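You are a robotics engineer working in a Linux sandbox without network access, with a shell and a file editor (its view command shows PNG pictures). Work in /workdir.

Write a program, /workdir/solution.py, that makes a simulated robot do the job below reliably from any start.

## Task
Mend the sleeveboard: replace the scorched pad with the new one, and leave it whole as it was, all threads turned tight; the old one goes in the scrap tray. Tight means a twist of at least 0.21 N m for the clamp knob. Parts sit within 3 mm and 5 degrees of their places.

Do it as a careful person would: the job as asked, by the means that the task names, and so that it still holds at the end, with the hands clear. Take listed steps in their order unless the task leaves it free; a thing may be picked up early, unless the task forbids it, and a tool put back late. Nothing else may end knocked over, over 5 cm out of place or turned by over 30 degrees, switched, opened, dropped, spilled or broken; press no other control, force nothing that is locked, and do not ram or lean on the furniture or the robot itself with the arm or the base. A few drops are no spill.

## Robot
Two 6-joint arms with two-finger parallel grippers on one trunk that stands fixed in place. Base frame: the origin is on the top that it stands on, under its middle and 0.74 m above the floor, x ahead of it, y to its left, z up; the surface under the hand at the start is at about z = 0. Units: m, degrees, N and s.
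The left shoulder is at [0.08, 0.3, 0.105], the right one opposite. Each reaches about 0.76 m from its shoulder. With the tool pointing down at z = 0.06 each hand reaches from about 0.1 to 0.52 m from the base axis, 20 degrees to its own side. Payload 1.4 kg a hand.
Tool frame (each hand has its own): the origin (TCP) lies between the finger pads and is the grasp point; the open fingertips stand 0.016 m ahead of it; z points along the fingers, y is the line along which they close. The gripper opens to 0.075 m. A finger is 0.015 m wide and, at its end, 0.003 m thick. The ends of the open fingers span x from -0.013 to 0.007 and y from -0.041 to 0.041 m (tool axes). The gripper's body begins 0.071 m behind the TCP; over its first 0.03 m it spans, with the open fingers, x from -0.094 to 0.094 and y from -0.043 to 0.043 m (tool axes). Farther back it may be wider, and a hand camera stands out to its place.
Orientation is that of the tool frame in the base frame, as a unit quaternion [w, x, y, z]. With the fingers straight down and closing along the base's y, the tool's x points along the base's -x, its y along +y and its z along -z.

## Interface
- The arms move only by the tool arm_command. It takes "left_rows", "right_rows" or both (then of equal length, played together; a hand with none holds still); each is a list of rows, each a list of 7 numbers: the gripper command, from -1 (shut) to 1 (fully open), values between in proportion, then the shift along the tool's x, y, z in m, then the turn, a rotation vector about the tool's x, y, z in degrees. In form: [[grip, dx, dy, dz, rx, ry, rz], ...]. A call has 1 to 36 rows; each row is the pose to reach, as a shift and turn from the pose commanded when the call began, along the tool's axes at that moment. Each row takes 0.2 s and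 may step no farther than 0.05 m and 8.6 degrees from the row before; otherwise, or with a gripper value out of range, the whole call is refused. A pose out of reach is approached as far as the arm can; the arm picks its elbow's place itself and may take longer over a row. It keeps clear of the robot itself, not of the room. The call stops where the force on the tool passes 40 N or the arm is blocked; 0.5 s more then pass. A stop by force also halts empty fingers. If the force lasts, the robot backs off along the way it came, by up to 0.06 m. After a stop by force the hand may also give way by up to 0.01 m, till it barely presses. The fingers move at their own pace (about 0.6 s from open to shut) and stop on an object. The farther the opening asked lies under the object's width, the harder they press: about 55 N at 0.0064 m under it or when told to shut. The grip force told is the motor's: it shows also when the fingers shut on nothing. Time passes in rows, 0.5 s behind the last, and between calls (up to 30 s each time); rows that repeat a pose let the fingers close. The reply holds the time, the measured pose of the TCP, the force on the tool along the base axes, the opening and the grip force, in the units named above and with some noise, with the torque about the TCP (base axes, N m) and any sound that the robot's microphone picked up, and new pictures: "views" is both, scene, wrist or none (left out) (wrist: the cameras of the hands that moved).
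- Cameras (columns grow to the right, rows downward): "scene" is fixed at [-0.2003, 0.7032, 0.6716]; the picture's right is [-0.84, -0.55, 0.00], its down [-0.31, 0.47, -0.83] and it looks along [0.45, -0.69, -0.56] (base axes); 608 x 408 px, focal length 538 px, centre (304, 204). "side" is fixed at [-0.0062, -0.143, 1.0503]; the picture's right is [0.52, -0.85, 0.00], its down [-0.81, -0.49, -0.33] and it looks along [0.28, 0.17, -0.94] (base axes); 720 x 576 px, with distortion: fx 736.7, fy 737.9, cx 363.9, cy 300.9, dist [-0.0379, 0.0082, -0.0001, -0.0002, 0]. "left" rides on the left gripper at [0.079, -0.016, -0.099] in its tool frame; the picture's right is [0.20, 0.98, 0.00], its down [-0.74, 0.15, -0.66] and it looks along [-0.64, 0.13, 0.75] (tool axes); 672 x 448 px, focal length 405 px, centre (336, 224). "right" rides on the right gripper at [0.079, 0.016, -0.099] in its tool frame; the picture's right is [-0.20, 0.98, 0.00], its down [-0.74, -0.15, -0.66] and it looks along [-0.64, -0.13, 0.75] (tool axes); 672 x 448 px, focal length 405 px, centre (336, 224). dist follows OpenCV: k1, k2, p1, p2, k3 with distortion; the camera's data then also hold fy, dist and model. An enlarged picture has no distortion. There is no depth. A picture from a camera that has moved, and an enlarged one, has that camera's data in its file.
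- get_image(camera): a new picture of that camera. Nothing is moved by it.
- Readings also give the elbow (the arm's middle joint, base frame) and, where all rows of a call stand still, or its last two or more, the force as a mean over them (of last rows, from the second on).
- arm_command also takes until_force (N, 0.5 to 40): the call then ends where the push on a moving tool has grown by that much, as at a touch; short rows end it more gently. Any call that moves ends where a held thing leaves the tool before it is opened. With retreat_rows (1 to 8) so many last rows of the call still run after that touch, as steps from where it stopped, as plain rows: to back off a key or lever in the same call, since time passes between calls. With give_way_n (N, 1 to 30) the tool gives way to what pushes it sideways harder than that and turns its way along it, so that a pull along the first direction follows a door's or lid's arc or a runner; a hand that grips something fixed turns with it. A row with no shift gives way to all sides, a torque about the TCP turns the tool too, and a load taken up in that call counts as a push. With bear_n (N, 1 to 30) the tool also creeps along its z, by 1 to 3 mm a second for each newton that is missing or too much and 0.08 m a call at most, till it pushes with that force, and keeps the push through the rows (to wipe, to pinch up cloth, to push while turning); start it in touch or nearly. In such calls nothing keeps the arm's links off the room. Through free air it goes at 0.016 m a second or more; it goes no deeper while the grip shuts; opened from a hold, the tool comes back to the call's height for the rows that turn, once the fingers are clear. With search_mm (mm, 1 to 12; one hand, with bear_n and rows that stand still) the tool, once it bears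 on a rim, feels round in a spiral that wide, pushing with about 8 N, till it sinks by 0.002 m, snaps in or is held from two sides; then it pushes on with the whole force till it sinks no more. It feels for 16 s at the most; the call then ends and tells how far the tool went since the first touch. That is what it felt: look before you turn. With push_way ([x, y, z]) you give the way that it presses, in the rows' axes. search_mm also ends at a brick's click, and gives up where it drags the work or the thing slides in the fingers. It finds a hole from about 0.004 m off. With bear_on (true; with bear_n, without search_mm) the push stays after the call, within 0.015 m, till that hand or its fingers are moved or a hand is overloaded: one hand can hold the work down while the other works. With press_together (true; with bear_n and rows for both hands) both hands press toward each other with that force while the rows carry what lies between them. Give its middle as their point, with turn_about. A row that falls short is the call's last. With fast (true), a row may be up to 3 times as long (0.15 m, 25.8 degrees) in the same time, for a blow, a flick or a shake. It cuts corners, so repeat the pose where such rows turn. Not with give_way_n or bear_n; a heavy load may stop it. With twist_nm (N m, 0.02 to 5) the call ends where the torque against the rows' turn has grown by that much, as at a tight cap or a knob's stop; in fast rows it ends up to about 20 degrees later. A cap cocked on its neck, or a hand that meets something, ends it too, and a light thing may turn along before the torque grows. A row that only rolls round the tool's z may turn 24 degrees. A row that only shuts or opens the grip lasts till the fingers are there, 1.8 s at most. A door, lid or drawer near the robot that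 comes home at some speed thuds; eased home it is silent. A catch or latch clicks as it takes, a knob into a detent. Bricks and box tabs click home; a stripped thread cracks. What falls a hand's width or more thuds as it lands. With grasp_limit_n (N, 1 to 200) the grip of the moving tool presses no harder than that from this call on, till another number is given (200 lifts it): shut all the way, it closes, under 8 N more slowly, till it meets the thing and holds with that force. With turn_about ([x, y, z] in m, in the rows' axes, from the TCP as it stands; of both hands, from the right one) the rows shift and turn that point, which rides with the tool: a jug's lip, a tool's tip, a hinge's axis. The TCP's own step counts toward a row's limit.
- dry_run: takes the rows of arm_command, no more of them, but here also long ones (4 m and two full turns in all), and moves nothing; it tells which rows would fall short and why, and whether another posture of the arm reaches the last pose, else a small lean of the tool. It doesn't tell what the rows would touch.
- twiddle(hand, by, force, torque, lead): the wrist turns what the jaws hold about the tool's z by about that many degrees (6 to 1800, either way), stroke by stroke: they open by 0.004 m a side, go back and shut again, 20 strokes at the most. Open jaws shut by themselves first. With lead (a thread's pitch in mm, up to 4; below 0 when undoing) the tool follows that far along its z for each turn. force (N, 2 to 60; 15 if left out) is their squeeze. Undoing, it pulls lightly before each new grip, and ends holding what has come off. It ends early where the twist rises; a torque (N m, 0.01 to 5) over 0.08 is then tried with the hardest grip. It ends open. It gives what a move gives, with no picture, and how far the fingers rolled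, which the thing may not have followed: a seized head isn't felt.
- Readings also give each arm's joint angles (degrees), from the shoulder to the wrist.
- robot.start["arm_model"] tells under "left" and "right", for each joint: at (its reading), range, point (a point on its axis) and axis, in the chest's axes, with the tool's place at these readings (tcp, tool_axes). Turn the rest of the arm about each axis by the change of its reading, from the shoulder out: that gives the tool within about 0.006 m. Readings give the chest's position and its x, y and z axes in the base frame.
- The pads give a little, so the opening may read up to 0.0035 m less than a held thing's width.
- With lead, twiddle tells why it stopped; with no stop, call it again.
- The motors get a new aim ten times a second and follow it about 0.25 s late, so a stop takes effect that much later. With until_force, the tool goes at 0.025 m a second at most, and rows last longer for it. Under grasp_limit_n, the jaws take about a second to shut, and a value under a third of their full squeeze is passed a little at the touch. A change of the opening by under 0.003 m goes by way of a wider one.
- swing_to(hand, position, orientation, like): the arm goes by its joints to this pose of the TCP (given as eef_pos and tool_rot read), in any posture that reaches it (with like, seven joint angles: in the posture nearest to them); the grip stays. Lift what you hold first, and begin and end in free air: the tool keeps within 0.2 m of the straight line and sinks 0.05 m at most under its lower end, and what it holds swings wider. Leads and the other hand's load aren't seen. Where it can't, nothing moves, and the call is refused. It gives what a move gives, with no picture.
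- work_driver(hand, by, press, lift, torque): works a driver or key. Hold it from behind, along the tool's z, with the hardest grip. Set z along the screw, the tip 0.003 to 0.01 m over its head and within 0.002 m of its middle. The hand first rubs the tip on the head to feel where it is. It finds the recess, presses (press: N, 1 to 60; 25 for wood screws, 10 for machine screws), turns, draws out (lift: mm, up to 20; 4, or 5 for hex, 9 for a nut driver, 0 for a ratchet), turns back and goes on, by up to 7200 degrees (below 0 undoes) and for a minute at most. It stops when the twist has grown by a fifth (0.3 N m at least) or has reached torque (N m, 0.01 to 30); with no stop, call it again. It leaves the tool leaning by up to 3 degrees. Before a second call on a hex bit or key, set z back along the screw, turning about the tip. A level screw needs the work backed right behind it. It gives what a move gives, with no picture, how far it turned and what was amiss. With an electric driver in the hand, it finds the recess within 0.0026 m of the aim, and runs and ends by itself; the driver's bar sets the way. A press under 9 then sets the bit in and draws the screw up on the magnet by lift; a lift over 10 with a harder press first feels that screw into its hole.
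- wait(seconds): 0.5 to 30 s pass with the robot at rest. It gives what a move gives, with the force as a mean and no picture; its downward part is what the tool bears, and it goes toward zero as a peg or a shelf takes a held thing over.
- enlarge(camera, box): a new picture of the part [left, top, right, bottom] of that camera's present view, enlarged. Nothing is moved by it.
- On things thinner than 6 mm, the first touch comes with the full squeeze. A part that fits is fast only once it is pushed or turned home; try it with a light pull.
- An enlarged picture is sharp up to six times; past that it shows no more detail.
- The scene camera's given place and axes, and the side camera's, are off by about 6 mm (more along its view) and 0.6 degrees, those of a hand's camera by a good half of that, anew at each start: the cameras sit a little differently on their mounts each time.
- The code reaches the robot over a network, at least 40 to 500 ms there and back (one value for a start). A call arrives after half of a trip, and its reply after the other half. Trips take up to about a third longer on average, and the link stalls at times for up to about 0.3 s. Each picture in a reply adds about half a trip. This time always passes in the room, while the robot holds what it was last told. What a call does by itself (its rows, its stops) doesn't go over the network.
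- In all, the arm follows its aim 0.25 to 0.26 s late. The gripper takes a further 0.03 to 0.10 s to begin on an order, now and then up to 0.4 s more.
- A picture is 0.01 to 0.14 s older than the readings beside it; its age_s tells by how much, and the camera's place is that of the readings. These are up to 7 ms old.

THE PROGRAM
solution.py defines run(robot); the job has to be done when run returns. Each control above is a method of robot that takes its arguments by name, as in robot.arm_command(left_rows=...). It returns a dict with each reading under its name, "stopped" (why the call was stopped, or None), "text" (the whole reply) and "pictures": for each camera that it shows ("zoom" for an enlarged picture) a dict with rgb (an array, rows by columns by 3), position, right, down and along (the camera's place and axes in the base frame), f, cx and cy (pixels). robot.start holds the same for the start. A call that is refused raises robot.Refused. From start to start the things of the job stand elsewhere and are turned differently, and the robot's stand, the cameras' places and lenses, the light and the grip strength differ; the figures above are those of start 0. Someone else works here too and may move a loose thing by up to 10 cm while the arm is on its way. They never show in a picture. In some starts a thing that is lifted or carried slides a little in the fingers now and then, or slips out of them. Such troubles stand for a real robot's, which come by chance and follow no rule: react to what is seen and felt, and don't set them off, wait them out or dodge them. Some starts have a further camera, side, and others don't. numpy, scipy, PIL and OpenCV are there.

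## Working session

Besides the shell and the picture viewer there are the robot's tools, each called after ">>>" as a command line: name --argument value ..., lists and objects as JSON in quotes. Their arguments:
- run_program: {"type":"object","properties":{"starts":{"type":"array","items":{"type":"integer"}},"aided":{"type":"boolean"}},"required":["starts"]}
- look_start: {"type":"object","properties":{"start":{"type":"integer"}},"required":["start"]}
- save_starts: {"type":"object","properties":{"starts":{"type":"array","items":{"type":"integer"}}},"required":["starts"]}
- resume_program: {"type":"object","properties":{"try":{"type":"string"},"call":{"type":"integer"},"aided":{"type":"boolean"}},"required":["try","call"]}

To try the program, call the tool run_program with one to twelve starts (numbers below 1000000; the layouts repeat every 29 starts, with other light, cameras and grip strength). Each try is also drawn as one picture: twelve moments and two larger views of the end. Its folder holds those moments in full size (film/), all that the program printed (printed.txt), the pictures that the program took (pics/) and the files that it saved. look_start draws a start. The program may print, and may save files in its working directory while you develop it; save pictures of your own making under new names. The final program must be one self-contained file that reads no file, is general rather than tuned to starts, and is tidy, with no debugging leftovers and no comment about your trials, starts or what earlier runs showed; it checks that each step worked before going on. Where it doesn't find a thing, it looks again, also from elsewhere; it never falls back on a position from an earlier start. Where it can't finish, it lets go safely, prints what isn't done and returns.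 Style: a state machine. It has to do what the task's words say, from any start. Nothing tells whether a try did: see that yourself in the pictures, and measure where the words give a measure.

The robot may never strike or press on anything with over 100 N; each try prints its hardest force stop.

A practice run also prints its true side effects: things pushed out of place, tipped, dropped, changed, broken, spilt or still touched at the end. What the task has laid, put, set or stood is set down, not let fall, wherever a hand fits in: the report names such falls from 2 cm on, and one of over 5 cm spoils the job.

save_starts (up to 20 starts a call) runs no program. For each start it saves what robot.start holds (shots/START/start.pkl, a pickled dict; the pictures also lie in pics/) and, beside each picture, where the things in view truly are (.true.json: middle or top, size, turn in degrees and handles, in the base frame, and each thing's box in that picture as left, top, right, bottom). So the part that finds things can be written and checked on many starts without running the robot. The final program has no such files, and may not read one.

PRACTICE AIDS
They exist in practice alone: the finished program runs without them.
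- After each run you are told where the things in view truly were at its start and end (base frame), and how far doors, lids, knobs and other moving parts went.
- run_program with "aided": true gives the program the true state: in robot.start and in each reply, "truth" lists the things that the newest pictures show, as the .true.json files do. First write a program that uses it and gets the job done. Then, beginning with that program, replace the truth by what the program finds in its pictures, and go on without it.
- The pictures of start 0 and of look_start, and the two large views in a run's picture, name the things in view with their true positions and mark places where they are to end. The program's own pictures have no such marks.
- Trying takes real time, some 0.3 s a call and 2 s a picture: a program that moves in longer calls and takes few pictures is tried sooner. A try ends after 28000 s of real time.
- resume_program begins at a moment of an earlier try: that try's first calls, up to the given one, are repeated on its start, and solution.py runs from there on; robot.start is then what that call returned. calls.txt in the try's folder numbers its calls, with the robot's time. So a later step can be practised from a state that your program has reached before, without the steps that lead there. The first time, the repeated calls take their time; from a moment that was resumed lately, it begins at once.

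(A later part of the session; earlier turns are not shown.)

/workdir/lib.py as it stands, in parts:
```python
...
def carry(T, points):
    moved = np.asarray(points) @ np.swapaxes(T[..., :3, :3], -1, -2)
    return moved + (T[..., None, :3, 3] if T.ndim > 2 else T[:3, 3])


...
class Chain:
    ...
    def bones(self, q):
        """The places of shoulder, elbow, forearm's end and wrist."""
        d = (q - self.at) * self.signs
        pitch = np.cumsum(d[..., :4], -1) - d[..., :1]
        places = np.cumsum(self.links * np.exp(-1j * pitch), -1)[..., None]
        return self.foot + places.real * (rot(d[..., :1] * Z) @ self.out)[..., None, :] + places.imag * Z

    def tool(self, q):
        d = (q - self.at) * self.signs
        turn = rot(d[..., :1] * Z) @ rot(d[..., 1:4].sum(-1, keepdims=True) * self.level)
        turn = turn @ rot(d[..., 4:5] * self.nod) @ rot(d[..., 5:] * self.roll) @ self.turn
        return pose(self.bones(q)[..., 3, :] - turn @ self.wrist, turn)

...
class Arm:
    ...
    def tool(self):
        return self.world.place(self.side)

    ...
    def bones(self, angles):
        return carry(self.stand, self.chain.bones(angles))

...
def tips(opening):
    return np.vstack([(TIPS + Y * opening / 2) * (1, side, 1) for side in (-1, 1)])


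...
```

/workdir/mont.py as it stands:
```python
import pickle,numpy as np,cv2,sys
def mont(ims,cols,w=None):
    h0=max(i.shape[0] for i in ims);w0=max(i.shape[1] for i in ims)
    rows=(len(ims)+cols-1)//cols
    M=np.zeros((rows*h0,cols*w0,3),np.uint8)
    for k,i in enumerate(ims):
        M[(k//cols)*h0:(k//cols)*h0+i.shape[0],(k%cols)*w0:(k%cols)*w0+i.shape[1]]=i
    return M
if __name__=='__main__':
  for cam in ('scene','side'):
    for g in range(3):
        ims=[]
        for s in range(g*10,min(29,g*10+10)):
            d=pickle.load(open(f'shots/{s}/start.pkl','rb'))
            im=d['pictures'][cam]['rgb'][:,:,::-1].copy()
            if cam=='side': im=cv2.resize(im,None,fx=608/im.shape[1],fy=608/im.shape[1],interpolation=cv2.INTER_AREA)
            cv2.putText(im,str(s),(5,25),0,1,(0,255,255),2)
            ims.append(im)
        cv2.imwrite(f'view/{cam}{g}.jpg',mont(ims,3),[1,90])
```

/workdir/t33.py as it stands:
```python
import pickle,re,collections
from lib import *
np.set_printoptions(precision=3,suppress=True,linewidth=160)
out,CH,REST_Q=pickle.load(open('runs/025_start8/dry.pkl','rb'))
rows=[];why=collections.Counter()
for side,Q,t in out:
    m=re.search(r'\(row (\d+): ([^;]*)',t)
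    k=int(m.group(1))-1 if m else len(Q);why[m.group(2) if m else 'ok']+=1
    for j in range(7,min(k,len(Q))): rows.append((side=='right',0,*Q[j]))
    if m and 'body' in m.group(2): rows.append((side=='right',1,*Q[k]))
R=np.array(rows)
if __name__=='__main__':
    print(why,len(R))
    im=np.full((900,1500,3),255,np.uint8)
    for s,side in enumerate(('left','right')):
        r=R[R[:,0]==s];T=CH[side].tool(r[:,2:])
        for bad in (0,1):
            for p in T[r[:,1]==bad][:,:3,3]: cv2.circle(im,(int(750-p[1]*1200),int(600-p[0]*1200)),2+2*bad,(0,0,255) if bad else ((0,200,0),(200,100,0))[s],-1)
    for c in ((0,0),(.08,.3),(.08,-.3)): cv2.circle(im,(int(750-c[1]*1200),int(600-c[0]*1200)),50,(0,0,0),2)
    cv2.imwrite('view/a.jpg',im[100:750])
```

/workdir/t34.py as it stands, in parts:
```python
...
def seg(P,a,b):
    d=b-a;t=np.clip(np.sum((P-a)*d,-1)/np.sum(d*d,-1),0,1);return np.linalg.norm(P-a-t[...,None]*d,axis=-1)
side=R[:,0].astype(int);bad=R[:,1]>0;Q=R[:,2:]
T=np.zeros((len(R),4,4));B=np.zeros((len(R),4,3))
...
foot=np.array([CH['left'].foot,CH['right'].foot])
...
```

```bash
cd /workdir && cat > t35.py <<'E'
from t34 import *
from scipy.optimize import least_squares
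# extra known events
ex=[(0,1,-104,-27,142.5,65,97,112),(0,1,-105,-27,140.5,68,102,111),(1,1,79.5,46,62,66,92,57)]
near=(do<.23)|(dm<.26)|(dx<.25)
Tn,Bn,sn,bn=T[near],B[near],side[near],bad[near]
for e in ex:
    c=CH[('left','right')[e[0]]];q=np.array(e[2:])*DEG
    for _ in range(3): Tn=np.r_[Tn,c.tool(q)[None]];Bn=np.r_[Bn,c.bones(q)[None]];sn=np.r_[sn,e[0]];bn=np.r_[bn,True]
def model(x,T,B,s,K):
    sp=x[9:].reshape(K,4);C=np.vstack([sp[:,:3],sp[:,:3]*(1,-1,1)]);r=np.r_[sp[:,3],sp[:,3]]
    P=carry(T,C);f=foot[s][:,None];g=foot[1-s][:,None]
    d=[seg(P,f,f+Z*x[0])-x[1],seg(P,g,g+Z*x[0])-x[1],seg(P,B[:,None,0],B[:,None,1])-x[2],seg(P,np.array([x[3],0,0]),np.array([x[4],0,.5]))-x[5],seg(P,np.zeros(3),Z*x[6])-x[7]]
    return np.array(d)-r
def res(x,K):
    d=model(x,Tn,Bn,sn,K).min((0,2))
    return np.r_[np.where(bn,np.maximum(0,d+.001)*2,np.maximum(0,.001-d)),.02*(x-x0)]
if __name__=='__main__':
  for seed in range(int(sys.argv[1]),int(sys.argv[2])):
    rng=np.random.default_rng(seed)
    sp=np.array([(0,.04,0,.02),(-.044,.07,-.085,.035),(.08,.015,-.11,.035),(-.044,0,-.17,.04),(-.03,.05,-.04,.025),(-.09,.02,-.085,.02)])
    K=len(sp);x0=np.r_[.1,.04,.035,0,-.15,.02,.05,.05,0,sp.ravel()]
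    r=least_squares(res,x0+rng.normal(size=len(x0))*.008*(seed>0),args=(K,),loss='soft_l1',f_scale=.003,max_nfev=40)
    D=model(r.x,Tn,Bn,sn,K);d=D.min((0,2))
    print(seed,'cost %.5f'%r.cost,'bad',np.percentile(d[bn],[50,90,97,100]),'good',np.percentile(d[~bn],[0,.3,1,3]),d[-9::3]);print(r.x[:9]);print(r.x[9:].reshape(K,4))
    w=D[:,bn].transpose(1,0,2).reshape(bn.sum(),-1).argmin(1);print(collections.Counter(zip((w//(2*K)).tolist(),(w%K).tolist())))
E
(OMP_NUM_THREADS=1 timeout 500 python3 t35.py 0 2 > /tmp/a.txt &  OMP_NUM_THREADS=1 timeout 500 python3 t35.py 2 4 > /tmp/b.txt; wait); cat /tmp/a.txt /tmp/b.txt
```

```text
0 cost 0.00299 bad [-0.008  0.002  0.006  0.013] good [-0.022 -0.01  -0.002  0.004] [ 0.002  0.007 -0.001]
[ 0.025  0.083  0.03   0.015 -0.159  0.018  0.07   0.024  0.   ]
[[ 0.023  0.039  0.005  0.009]
 [-0.069  0.05  -0.075  0.043]
 [ 0.089  0.007 -0.137  0.035]
 [-0.044 -0.    -0.17   0.04 ]
 [-0.004  0.037 -0.02   0.034]
 [-0.088  0.011 -0.085  0.023]]
Counter({(3, 1): 102, (0, 4): 48, (3, 2): 47, (2, 2): 30, (3, 4): 30, (2, 1): 28, (0, 0): 14, (3, 5): 11, (3, 0): 11, (4, 4): 8, (0, 1): 5, (2, 4): 5, (4, 1): 3, (1, 4): 3, (4, 0): 2, (2, 0): 1})
1 cost 0.00291 bad [-0.007  0.001  0.007  0.014] good [-0.022 -0.01  -0.001  0.003] [ 0.001  0.007 -0.001]
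[ 0.02   0.091  0.03   0.024 -0.168  0.021  0.037  0.041 -0.   ]
[[-0.003  0.028 -0.017  0.035]
 [-0.059  0.036 -0.025  0.028]
 [ 0.092  0.009 -0.131  0.028]
 [-0.044 -0.    -0.17   0.04 ]
 [-0.09   0.068 -0.08   0.018]
 [-0.056  0.037 -0.13   0.064]]
Counter({(0, 0): 62, (3, 4): 51, (3, 2): 46, (3, 0): 42, (3, 1): 36, (3, 5): 31, (2, 2): 28, (0, 1): 25, (2, 1): 10, (4, 0): 7, (2, 0): 3, (1, 0): 3, (2, 4): 2, (4, 1): 1, (0, 4): 1})
2 cost 0.00301 bad [-0.007  0.001  0.006  0.013] good [-0.024 -0.01  -0.002  0.004] [-0.     0.008 -0.   ]
[ 0.038  0.083  0.032  0.019 -0.157  0.019  0.068  0.03   0.001]
[[ 0.     0.021 -0.018  0.038]
 [-0.067  0.045 -0.052  0.034]
 [ 0.086  0.005 -0.153  0.04 ]
 [-0.043  0.002 -0.168  0.035]
 [ 0.002  0.056 -0.022  0.013]
 [-0.088  0.015 -0.095  0.026]]
Counter({(3, 1): 96, (3, 2): 44, (0, 4): 37, (2, 2): 29, (0, 0): 25, (3, 4): 25, (0, 1): 20, (3, 5): 20, (2, 1): 17, (3, 0): 14, (4, 4): 6, (4, 0): 6, (4, 1): 3, (1, 4): 3, (2, 0): 2, (2, 4): 1})
3 cost 0.00289 bad [-0.006  0.001  0.006  0.012] good [-0.021 -0.01  -0.001  0.004] [-0.001  0.009 -0.   ]
[ 0.039  0.082  0.029  0.025 -0.161  0.016  0.071  0.026 -0.007]
[[ 0.014  0.03  -0.003  0.019]
 [-0.05   0.026 -0.067  0.054]
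 [ 0.083  0.004 -0.147  0.045]
 [-0.032  0.004 -0.174  0.039]
 [-0.004  0.043 -0.029  0.029]
 [-0.077  0.052 -0.042  0.023]]
Counter({(3, 5): 60, (3, 1): 57, (3, 2): 45, (0, 4): 44, (2, 2): 30, (3, 4): 26, (0, 0): 20, (0, 5): 14, (3, 0): 13, (2, 5): 11, (4, 4): 6, (0, 1): 5, (2, 1): 5, (4, 0): 4, (4, 5): 3, (1, 4): 3, (2, 4): 2})
```

```bash
cd /workdir && cat > t36.py <<'E'
from t35 import *
for extra in ([],[(-0.06,s*0.085,-0.075) for s in(-1,1)]):
    pts=np.vstack([HAND,tips(.075),*extra]) if extra else np.vstack([HAND,tips(.075)])
    P=carry(Tn,pts)
    D=np.array([np.minimum(*[np.linalg.norm(P-f-Z*.02,axis=2).min(1) for f in foot]),seg(P,Bn[:,None,0],Bn[:,None,1]).min(1),seg(P,np.array([.02,0,0]),np.array([-.16,0,.5])).min(1)])
    best=[]
    for a in np.arange(.09,.135,.005):
        for b in np.arange(.02,.075,.005):
            for c in np.arange(.02,.085,.005):
                d=(D-np.array([a,b,c])[:,None]).min(0);best.append(((d[bn]>0).mean(),(d[~bn]<0).mean(),a,b,c))
    best=np.array(best)
    for lim in (.2,.1,.03,.01):
        k=best[best[:,0]<=lim];print(len(extra),lim,k[k[:,1].argmin()])
    print(D[:,-9::3].T)
E
python3 t36.py
```

```text
0 0.2 [0.181 0.063 0.11  0.02  0.04 ]
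0 0.1 [0.086 0.092 0.12  0.02  0.045]
0 0.03 [0.029 0.129 0.12  0.02  0.055]
0 0.01 [0.009 0.15  0.13  0.02  0.055]
[[0.117 0.077 0.375]
 [0.121 0.075 0.371]
 [0.11  0.193 0.079]]
2 0.2 [0.17  0.059 0.11  0.02  0.035]
2 0.1 [0.095 0.081 0.115 0.025 0.04 ]
2 0.03 [0.029 0.127 0.12  0.03  0.05 ]
2 0.01 [0.009 0.155 0.125 0.03  0.055]
[[0.117 0.045 0.367]
 [0.121 0.048 0.362]
 [0.11  0.193 0.079]]
```

```bash
cd /workdir && ls runs/023_start207/pics | grep png | tail -12 | tr '\n' ' '; awk '$2>850' runs/023_start207/calls.txt | awk '{printf "%s:%s:%s ",$1,$2,substr($4,1,3)}' | cut -c1-1500; python3 - <<'E'
import cv2,glob
from mont import mont
fs=sorted(glob.glob('/workdir/runs/023_start207/pics/*.png'),key=lambda f:int(f.split('/')[-1].split('_')[0]))[-4:]
ims=[]
for f in fs:
    im=cv2.resize(cv2.imread(f),(672,448));cv2.putText(im,f.split('/')[-1],(4,16),0,.5,(0,255,255),1);ims.append(im)
cv2.imwrite('/workdir/view/a.jpg',mont(ims,2),[1,90])
E
```

```text
321_right.png 328_right.png 339_right.png 342_right.png 357_right.png 363_right.png 383_right.png 389_right.png 391_right.png 392_scene.png 393_side.png 410_right.png 346:850.7:arm 347:851.9:arm 348:852.9:wai 349:853.0:get 350:854.4:wai 351:854.5:get 352:854.9:get 353:855.0:get 354:857.5:arm 355:858.8:arm 356:860.8:arm 357:862.1:arm 358:863.5:arm 359:864.9:arm 360:866.3:arm 361:867.7:arm 362:869.1:arm 363:870.4:arm 364:871.8:arm 365:873.4:arm 366:874.2:arm 367:875.2:arm 368:877.4:arm 369:878.4:wai 370:878.5:get 371:881.6:arm 372:889.2:arm 373:891.8:arm 374:894.6:arm 375:897.1:arm 376:898.2:wai 377:899.0:arm 378:900.1:wai 379:901.0:arm 380:904.4:arm 381:905.3:arm 382:906.7:arm 383:909.5:arm 384:912.0:arm 385:914.8:arm 386:915.9:wai 387:916.7:arm 388:917.8:wai 389:918.5:arm 390:922.2:arm 391:923.1:arm 392:924.5:arm 393:927.4:arm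 394:930.2:arm 395:932.9:arm 396:934.0:wai 397:934.8:arm 398:935.9:wai 399:936.6:arm 400:940.0:arm 401:940.9:arm 402:942.3:arm 403:945.3:arm 404:948.1:arm 405:951.1:arm 406:952.1:wai 407:953.2:arm 408:954.3:wai 409:955.1:arm 410:958.5:arm 411:959.3:arm 412:960.9:arm 413:963.7:arm 414:966.5:arm 415:969.5:arm 416:970.6:wai 417:971.4:arm 418:972.4:wai 419:973.3:arm 420:976.8:arm 421:977.7:arm 422:978.7:arm 423:979.8:wai 424:980.6:arm 425:981.7:wai 426:982.4:arm 427:985.8:arm 428:986.6:arm 429:988.0:arm 430:991.0:arm 431:994.0:arm 432:997.0:arm 433:998.1:wai 434:998.9:arm 435:999.9:wai 436:1001.3:arm 437:1004.7:arm 438:1005.6:arm 439:1006.6:arm 440:1007.7:wai 441:1008.5:arm 442:1009.5:wai 443:1010.3:arm 444:1013.7:arm 445:1014.6:arm 446:1016.9:arm 447:1019.9:arm 448:1022.6:arm 449:1025.4:arm 450:1026.5:wai 451:1027.3:arm 
```

View /workdir/view/a.jpg

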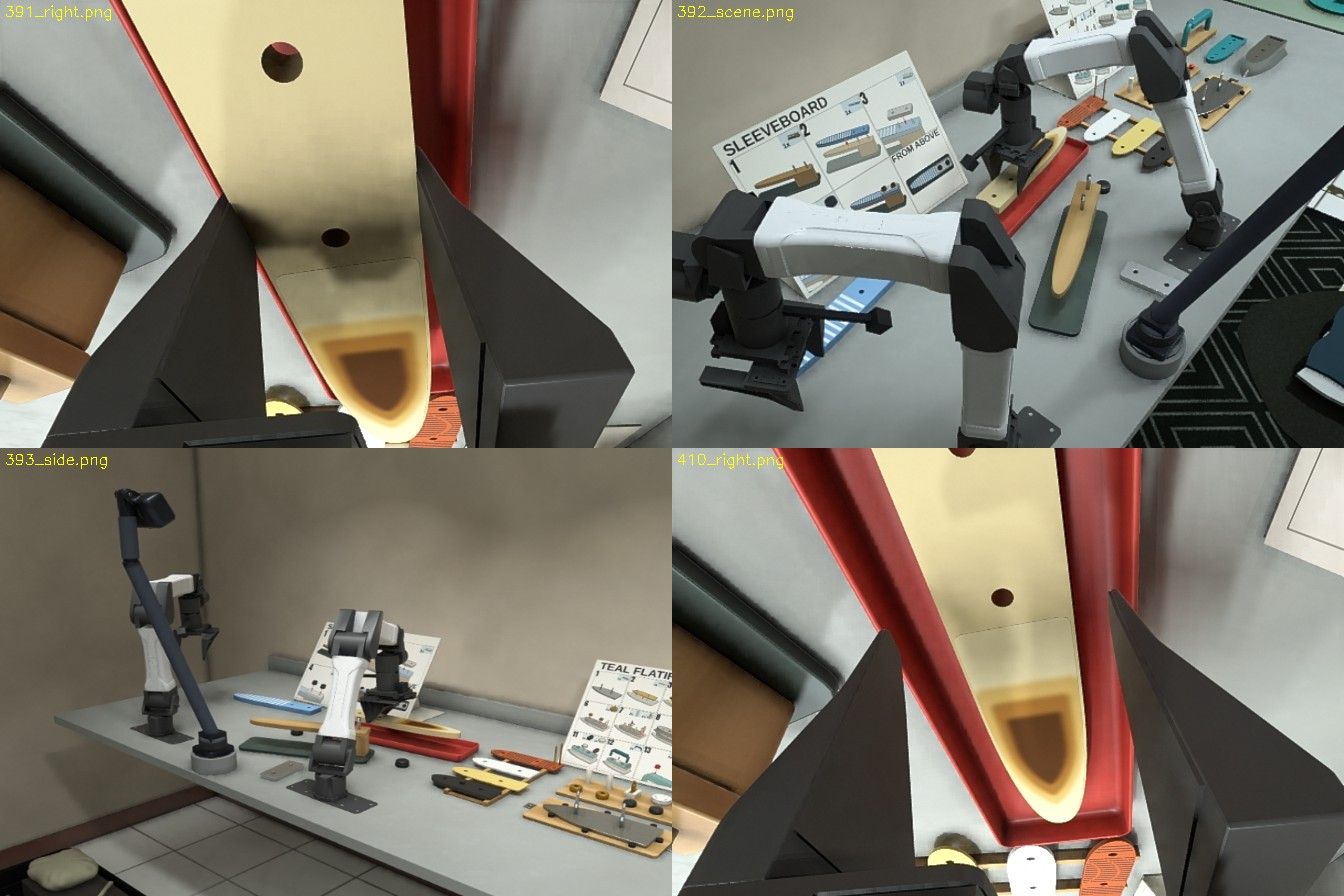

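```bash
cd /workdir; wc -l src/*.py; cat src/00_head.py src/10_geom.py src/30_chain.py
```

```text
   14 src/00_head.py
  209 src/10_geom.py
  203 src/20_vision.py
   58 src/30_chain.py
  113 src/40_world.py
  159 src/50_arm.py
  277 src/60_eyes.py
  293 src/70_plan.py
  268 src/80_hands.py
  178 src/85_knobs.py
  232 src/88_job.py
 2004 total
"""Mend the sleeveboard: swap the scorched pad for the new one and clamp it down again.

Every part is found by fitting its outline to the camera pictures. The same fits calibrate the arms, whose motors
tell the place of the hand only roughly. A state machine (class Job) takes the board apart and builds it up again;
each state checks its result and names the state that follows.
"""
import itertools
from functools import partial

import cv2
import numpy as np
from scipy.spatial import ConvexHull
from scipy.spatial.transform import Rotation


# ---------------------------------------------------------------- poses (4 x 4 matrices, or stacks of them)

X, Y, Z = np.eye(3)
MM, DEG = 0.001, np.pi / 180


def rot(vector):
    vector = np.asarray(vector, float)
    return Rotation.from_rotvec(vector.reshape(-1, 3)).as_matrix().reshape(*vector.shape, 3)


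def pose(place=(0, 0, 0), turn=np.eye(3)):
    T = np.zeros(np.broadcast_shapes(np.shape(place)[:-1], np.shape(turn)[:-2]) + (4, 4))
    T[..., :3, :3], T[..., :3, 3], T[..., 3, 3] = turn, place, 1
    return T


def flat(x=0.0, y=0.0, z=0.0, yaw=0.0):
    return pose(np.stack(np.broadcast_arrays(x, y, z), -1), rot(np.multiply.outer(yaw, Z)))


def inv(T):
    back = np.swapaxes(T[..., :3, :3], -1, -2)
    return pose(-(back @ T[..., :3, 3:])[..., 0], back)


def twist(v):
    """The pose for a shift and a rotation vector."""
    return pose(v[..., :3], rot(v[..., 3:]))


def untwist(T):
    return np.concatenate([T[..., :3, 3], Rotation.from_matrix(T[..., :3, :3]).as_rotvec()], -1)


def adjoint(T):
    """Takes small twists from the frame T to the frame in which T is given."""
    A = np.kron(np.eye(2), T[:3, :3])
    A[:3, 3:] = np.cross(T[:3, 3], T[:3, :3].T).T
    return A


def carry(T, points):
    moved = np.asarray(points) @ np.swapaxes(T[..., :3, :3], -1, -2)
    return moved + (T[..., None, :3, 3] if T.ndim > 2 else T[:3, 3])


def shifted(T, by):
    return pose(T[..., :3, 3] + by, T[..., :3, :3])


def yaw_of(T):
    return np.arctan2(T[..., 1, 0], T[..., 0, 0])


def wrap(angle):
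    return (angle + np.pi) % (2 * np.pi) - np.pi


def unit(v):
    return v / (np.linalg.norm(v, axis=-1, keepdims=True) + 1e-12)


def spread(shift, turn):
    """A twist's covariance from standard deviations in mm and degrees, each one number or one an axis."""
    return np.diag(np.r_[np.ones(3) * shift * MM, np.ones(3) * turn * DEG] ** 2)


# ---------------------------------------------------------------- the shapes of the things

STUDS = (0.07, 0.13)
BASE_TOP, WOOD_TOP, PAD_TOP, PLATE_TOP, STUD_TOP = 0.013, 0.085, 0.101, 0.113, 0.120
HOLE = 0.03
PITCH = 0.00125
TRAY_FLOOR = 0.004

# Each paint as log brightness, log red / green and log blue / green, compared with the table.
PAINTS = {"table": (0, 0, 0), "green": (-0.7, -0.1, -0.05), "wood": (-0.1, 0.25, -0.38), "cream": (0.05, 0.1, -0.3),
          "blue": (-0.15, -0.3, 0.2), "red": (-0.45, 0.85, 0.0), "black": (-1.0, 0, 0), "metal": (0, 0, 0)}
PAINT_NAMES = list(PAINTS)
OUTLINE, CREASE, MARK = range(3)


def arc(x, y, a, b, start, end, n):
    t = np.linspace(start, end, n) * DEG
    return np.c_[x + a * np.cos(t), y + b * np.sin(t)]


def disc(x, r, n=24):
    return arc(x, 0, r, r, 0, 360, n + 1)[:-1]


def slab(x0, x1, half, r):
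    corners = [(x1 - r, half - r), (x0 + r, half - r), (x0 + r, r - half), (x1 - r, r - half)]
    return np.vstack([arc(x, y, r, r, 90 * k, 90 * k + 90, 5) for k, (x, y) in enumerate(corners)])


def tongue(x0, x1, half, nose, r):
    c, s = arc(0, 0, 1, 1, 0, 180, 33).T
    tip = np.c_[x0 + nose * (1 - np.abs(s) ** 0.812), half * np.sign(c) * np.abs(c) ** 0.894]
    return np.vstack([arc(x1 - r, half - r, r, r, 0, 90, 3), tip, arc(x1 - r, r - half, r, r, 270, 360, 3)])


class Shape:
    """Convex solids, which hide what lies behind them, and points on their edges, which are sought in pictures."""

    def __init__(self):
        self.planes, self.paints, self.corners = [], [], []
        self.edges = np.zeros((0, 9))

    def solid(self, corners, paint):
        self.planes.append(np.unique(ConvexHull(corners).equations.round(7), axis=0))
        self.paints.append(PAINT_NAMES.index(paint))
        self.corners.append(corners)
        return self

    def add(self, other, T):
        points, along, solids = carry(T, other.edges[:, :3]), other.edges[:, 3:6] @ T[:3, :3].T, other.edges[:, 6]
        self.edges = np.vstack([self.edges, np.c_[points, along, solids + len(self.planes), other.edges[:, 7:]]])
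        self.planes += [planes @ inv(T) for planes in other.planes]
        self.corners += [carry(T, corners) for corners in other.corners]
        self.paints += other.paints
        return self

    def line(self, points, kind, step, bevel=0.0):
        """Edge points of the last solid, as rows of place, direction, solid, kind and bevel."""
        points = np.asarray(points, float)
        run = np.r_[0, np.cumsum(np.linalg.norm(np.diff(points, axis=0), axis=1))]
        n = max(1, round(run[-1] / step))
        at = (np.arange(n) + 0.5) * run[-1] / n
        along = lambda s: np.column_stack([np.interp(s, run, points[:, k]) for k in range(3)])
        tags = np.tile([len(self.planes) - 1, kind, bevel], (n, 1))
        self.edges = np.vstack([self.edges, np.c_[along(at), unit(along(at + step / 4) - along(at - step / 4)), tags]])
        return self

    def ring(self, outline, z, kind, step, bevel=0.0):
        return self.line(np.c_[np.vstack([outline, outline[:1]]), np.full(len(outline) + 1, z)], kind, step, bevel)

    def prism(self, outline, z0, z1, paint, step, top=OUTLINE, bevel=0.0, foot=True):
        self.solid(np.vstack([np.c_[outline, np.full(len(outline), z)] for z in (z0, z1)]), paint)
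        self.ring(outline, z1, top, step, bevel)
        return self.ring(outline, z0, OUTLINE, step, bevel) if foot else self

    def holes(self, radius, z):
        for x in (-HOLE, HOLE):
            self.ring(disc(x, radius), z, MARK, 0.002)
        return self


def frame_shape():
    shape = Shape().prism(slab(-0.1601, 0.1601, 0.0451, 0.015), 0, BASE_TOP, "green", 0.006, bevel=0.0048)
    shape.prism(slab(0.0507, 0.1495, 0.0192, 0.003), BASE_TOP, 0.0713, "wood", 0.006)
    shape.prism(tongue(-0.1435, 0.1541, 0.0227, 0.165, 0.004), 0.0713, WOOD_TOP, "wood", 0.004, bevel=0.0012)
    for x in STUDS:
        shape.prism(disc(x, 0.004, 16), WOOD_TOP, 0.1185, "metal", 0.002, foot=False)
        for side in (-0.004, 0.004):
            shape.line([(x, side, 0.110), (x, side, 0.118)], OUTLINE, 0.003)
        shape.prism(disc(x, 0.003, 16), 0.1185, STUD_TOP, "metal", 0.002, top=CREASE, foot=False)
    return shape


def pad_shape(paint):
    """The origin of a pad, as of the plate, lies on its underside, midway between the holes."""
    outline = tongue(-0.25, 0.0552, 0.0281, 0.17, 0.004)
    return Shape().prism(outline, 0, 0.016, paint, 0.004, CREASE, bevel=0.0005).holes(0.0047, 0.016)


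def plate_shape():
    return Shape().prism(slab(-0.0519, 0.0519, 0.0219, 0.006), 0, 0.012, "metal", 0.003, CREASE, 0.0004).holes(0.0047, 0.012)


def knob_shape():
    shape = Shape().prism(disc(0, 0.016), 0, 0.0107, "black", 0.002, bevel=0.0012)
    shape.prism(disc(0, 0.0153), 0.0107, 0.0147, "black", 0.002, foot=False)
    return shape.prism(disc(0, 0.009), 0.0147, 0.0178, "black", 0.002, foot=False)


FINGER = np.array([(5.2, 0, 15.9), (5.2, 2.9, 15.9), (5.7, 7.4, -11.4), (5.6, 21.6, -45), (5.6, 28, -70), (5.6, 0, -70),
                   (-7, 0, 15.5), (-54.9, 2.8, -38), (-75, 4, -70), (-33.7, 0.8, -16), (-55, 28, -70)]) * MM


def fingers_shape(opening):
    """Both fingers and the gripper's body, in the tool frame."""
    shape = Shape()
    for side in (-1, 1):
        v = (FINGER + Y * opening / 2) * (1, side, 1)
        root = v[0] + Z * (v[2, 2] - v[0, 2])
        shape.solid(np.vstack([v[[0, 1, 2, 6, 9]], root]), "black")
        shape.line(v[[0, 1, 2]], OUTLINE, 0.001).line(v[[0, 6, 9]], OUTLINE, 0.001)
        shape.solid(np.vstack([v[[2, 3, 4, 5, 7, 8, 9, 10]], root]), "black")
        shape.line(v[[2, 3]], OUTLINE, 0.002).line(v[[9, 7]], OUTLINE, 0.002)
    return shape.solid(np.array([(x, y, z) for x in (-0.094, 0.02) for y in (-0.05, 0.05) for z in (-0.1, -0.071)]), "black")


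def hollow_tray():
    shape = Shape().prism(slab(-0.178, 0.178, 0.052, 0.012), 0, TRAY_FLOOR, "red", 0.1)
    for x0, x1, y0, y1 in ((-0.176, 0.176, 0.05, 0.054), (0.176, 0.18, -0.05, 0.05)):
        for side in (-1, 1):
            shape.solid(np.array([(side * x, side * y, z) for x in (x0, x1) for y in (y0, y1) for z in (0, 0.0245)]), "red")
    return shape


KNOBS, PADS = ("first knob", "second knob"), ("old pad", "new pad")
SMALL = ("plate", *KNOBS)
SHAPES = {"frame": frame_shape(), "old pad": pad_shape("cream"), "new pad": pad_shape("blue"), "plate": plate_shape(),
          "tray": Shape().prism(slab(-0.18, 0.18, 0.0543, 0.012), 0, 0.0245, "red", 0.006, bevel=0.0035),
          **dict.fromkeys(KNOBS, knob_shape())}
BODIES = {**SHAPES, "tray": hollow_tray()}


# ---------------------------------------------------------------- kinematics

class Chain:
    """An arm's joints: one about the vertical, three about parallel level axes, and two that cross in the wrist.

    Places in the plane of the arm are complex numbers: outward + 1j * upward.
    """

    def __init__(self, model, chest):
        joints = [k for k, (low, high) in enumerate(model["range"]) if high > low]
        self.at, self.limits = np.array(model["at"])[joints] * DEG, np.array(model["range"])[joints].T * DEG
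        points, axes = np.array(model["point"])[joints] + chest, unit(np.array(model["axis"])[joints])
        self.foot, self.level = points[0] * (1, 1, 0), unit(axes[1] * (1, 1, 0))
        self.out = np.cross(self.level, Z)
        self.signs = np.sign(np.r_[axes[0] @ Z, axes[1:4] @ self.level, 1, 1])
        self.nod = unit(axes[4] - self.level * (axes[4] @ self.level))
        self.roll = unit(axes[5] - self.nod * (axes[5] @ self.nod))
        wrist = points[5] + self.roll * ((points[4] - points[5]) @ self.roll)
        self.links = np.diff(np.r_[0, (np.vstack([points[1:4], wrist]) - self.foot) @ (self.out + 1j * Z)])
        self.turn = Rotation.from_matrix(np.array(model["tool_axes"]).T).as_matrix()
        self.wrist = self.turn.T @ (wrist - model["tcp"] - chest)

    def bones(self, q):
        """The places of shoulder, elbow, forearm's end and wrist."""
        d = (q - self.at) * self.signs
        pitch = np.cumsum(d[..., :4], -1) - d[..., :1]
        places = np.cumsum(self.links * np.exp(-1j * pitch), -1)[..., None]
        return self.foot + places.real * (rot(d[..., :1] * Z) @ self.out)[..., None, :] + places.imag * Z

    def tool(self, q):
        d = (q - self.at) * self.signs
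        turn = rot(d[..., :1] * Z) @ rot(d[..., 1:4].sum(-1, keepdims=True) * self.level)
        turn = turn @ rot(d[..., 4:5] * self.nod) @ rot(d[..., 5:] * self.roll) @ self.turn
        return pose(self.bones(q)[..., 3, :] - turn @ self.wrist, turn)

    def joints(self, T):
        """The joint angles for a tool pose; where it is too far, the elbow is straight and thus out of its range."""
        turn = T[..., :3, :3] @ self.turn.T
        wrist = T[..., :3, 3] + T[..., :3, :3] @ self.wrist - self.foot
        swing = np.angle(wrist @ (self.out + 1j * self.level))
        turn = rot(-swing[..., None] * Z) @ turn
        plane, hand = self.out + 1j * Z, np.sign(self.nod @ np.cross(self.level, self.roll))
        pitch = -np.angle(hand * np.cross(self.level, turn @ self.roll) @ plane / (self.nod @ plane))
        base, upper, fore, last = self.links
        span = np.hypot(wrist[..., 0], wrist[..., 1]) + 1j * wrist[..., 2] - last * np.exp(-1j * pitch) - base
        bend = -np.arccos(np.clip((abs(span) ** 2 - abs(upper) ** 2 - abs(fore) ** 2) / (2 * abs(upper * fore)), -1, 1))
        shoulder = -np.angle(span / (abs(upper) + abs(fore) * np.exp(1j * bend)) / upper)
        elbow = np.angle(fore / upper) - bend
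        turn = rot(-pitch[..., None] * self.level) @ turn
        nod = np.angle(turn @ self.roll @ (self.roll + 1j * np.cross(self.nod, self.roll)))
        roll = -np.angle(self.nod @ turn @ (self.nod + 1j * np.cross(self.roll, self.nod)))
        return self.at + self.signs * np.stack([swing, shoulder, elbow, pitch - shoulder - elbow, nod, roll], -1)

    def room(self, q):
        """How far the joint that is nearest to an end of its range stays from it."""
        return np.minimum(q - self.limits[0], self.limits[1] - q).min(-1)
```

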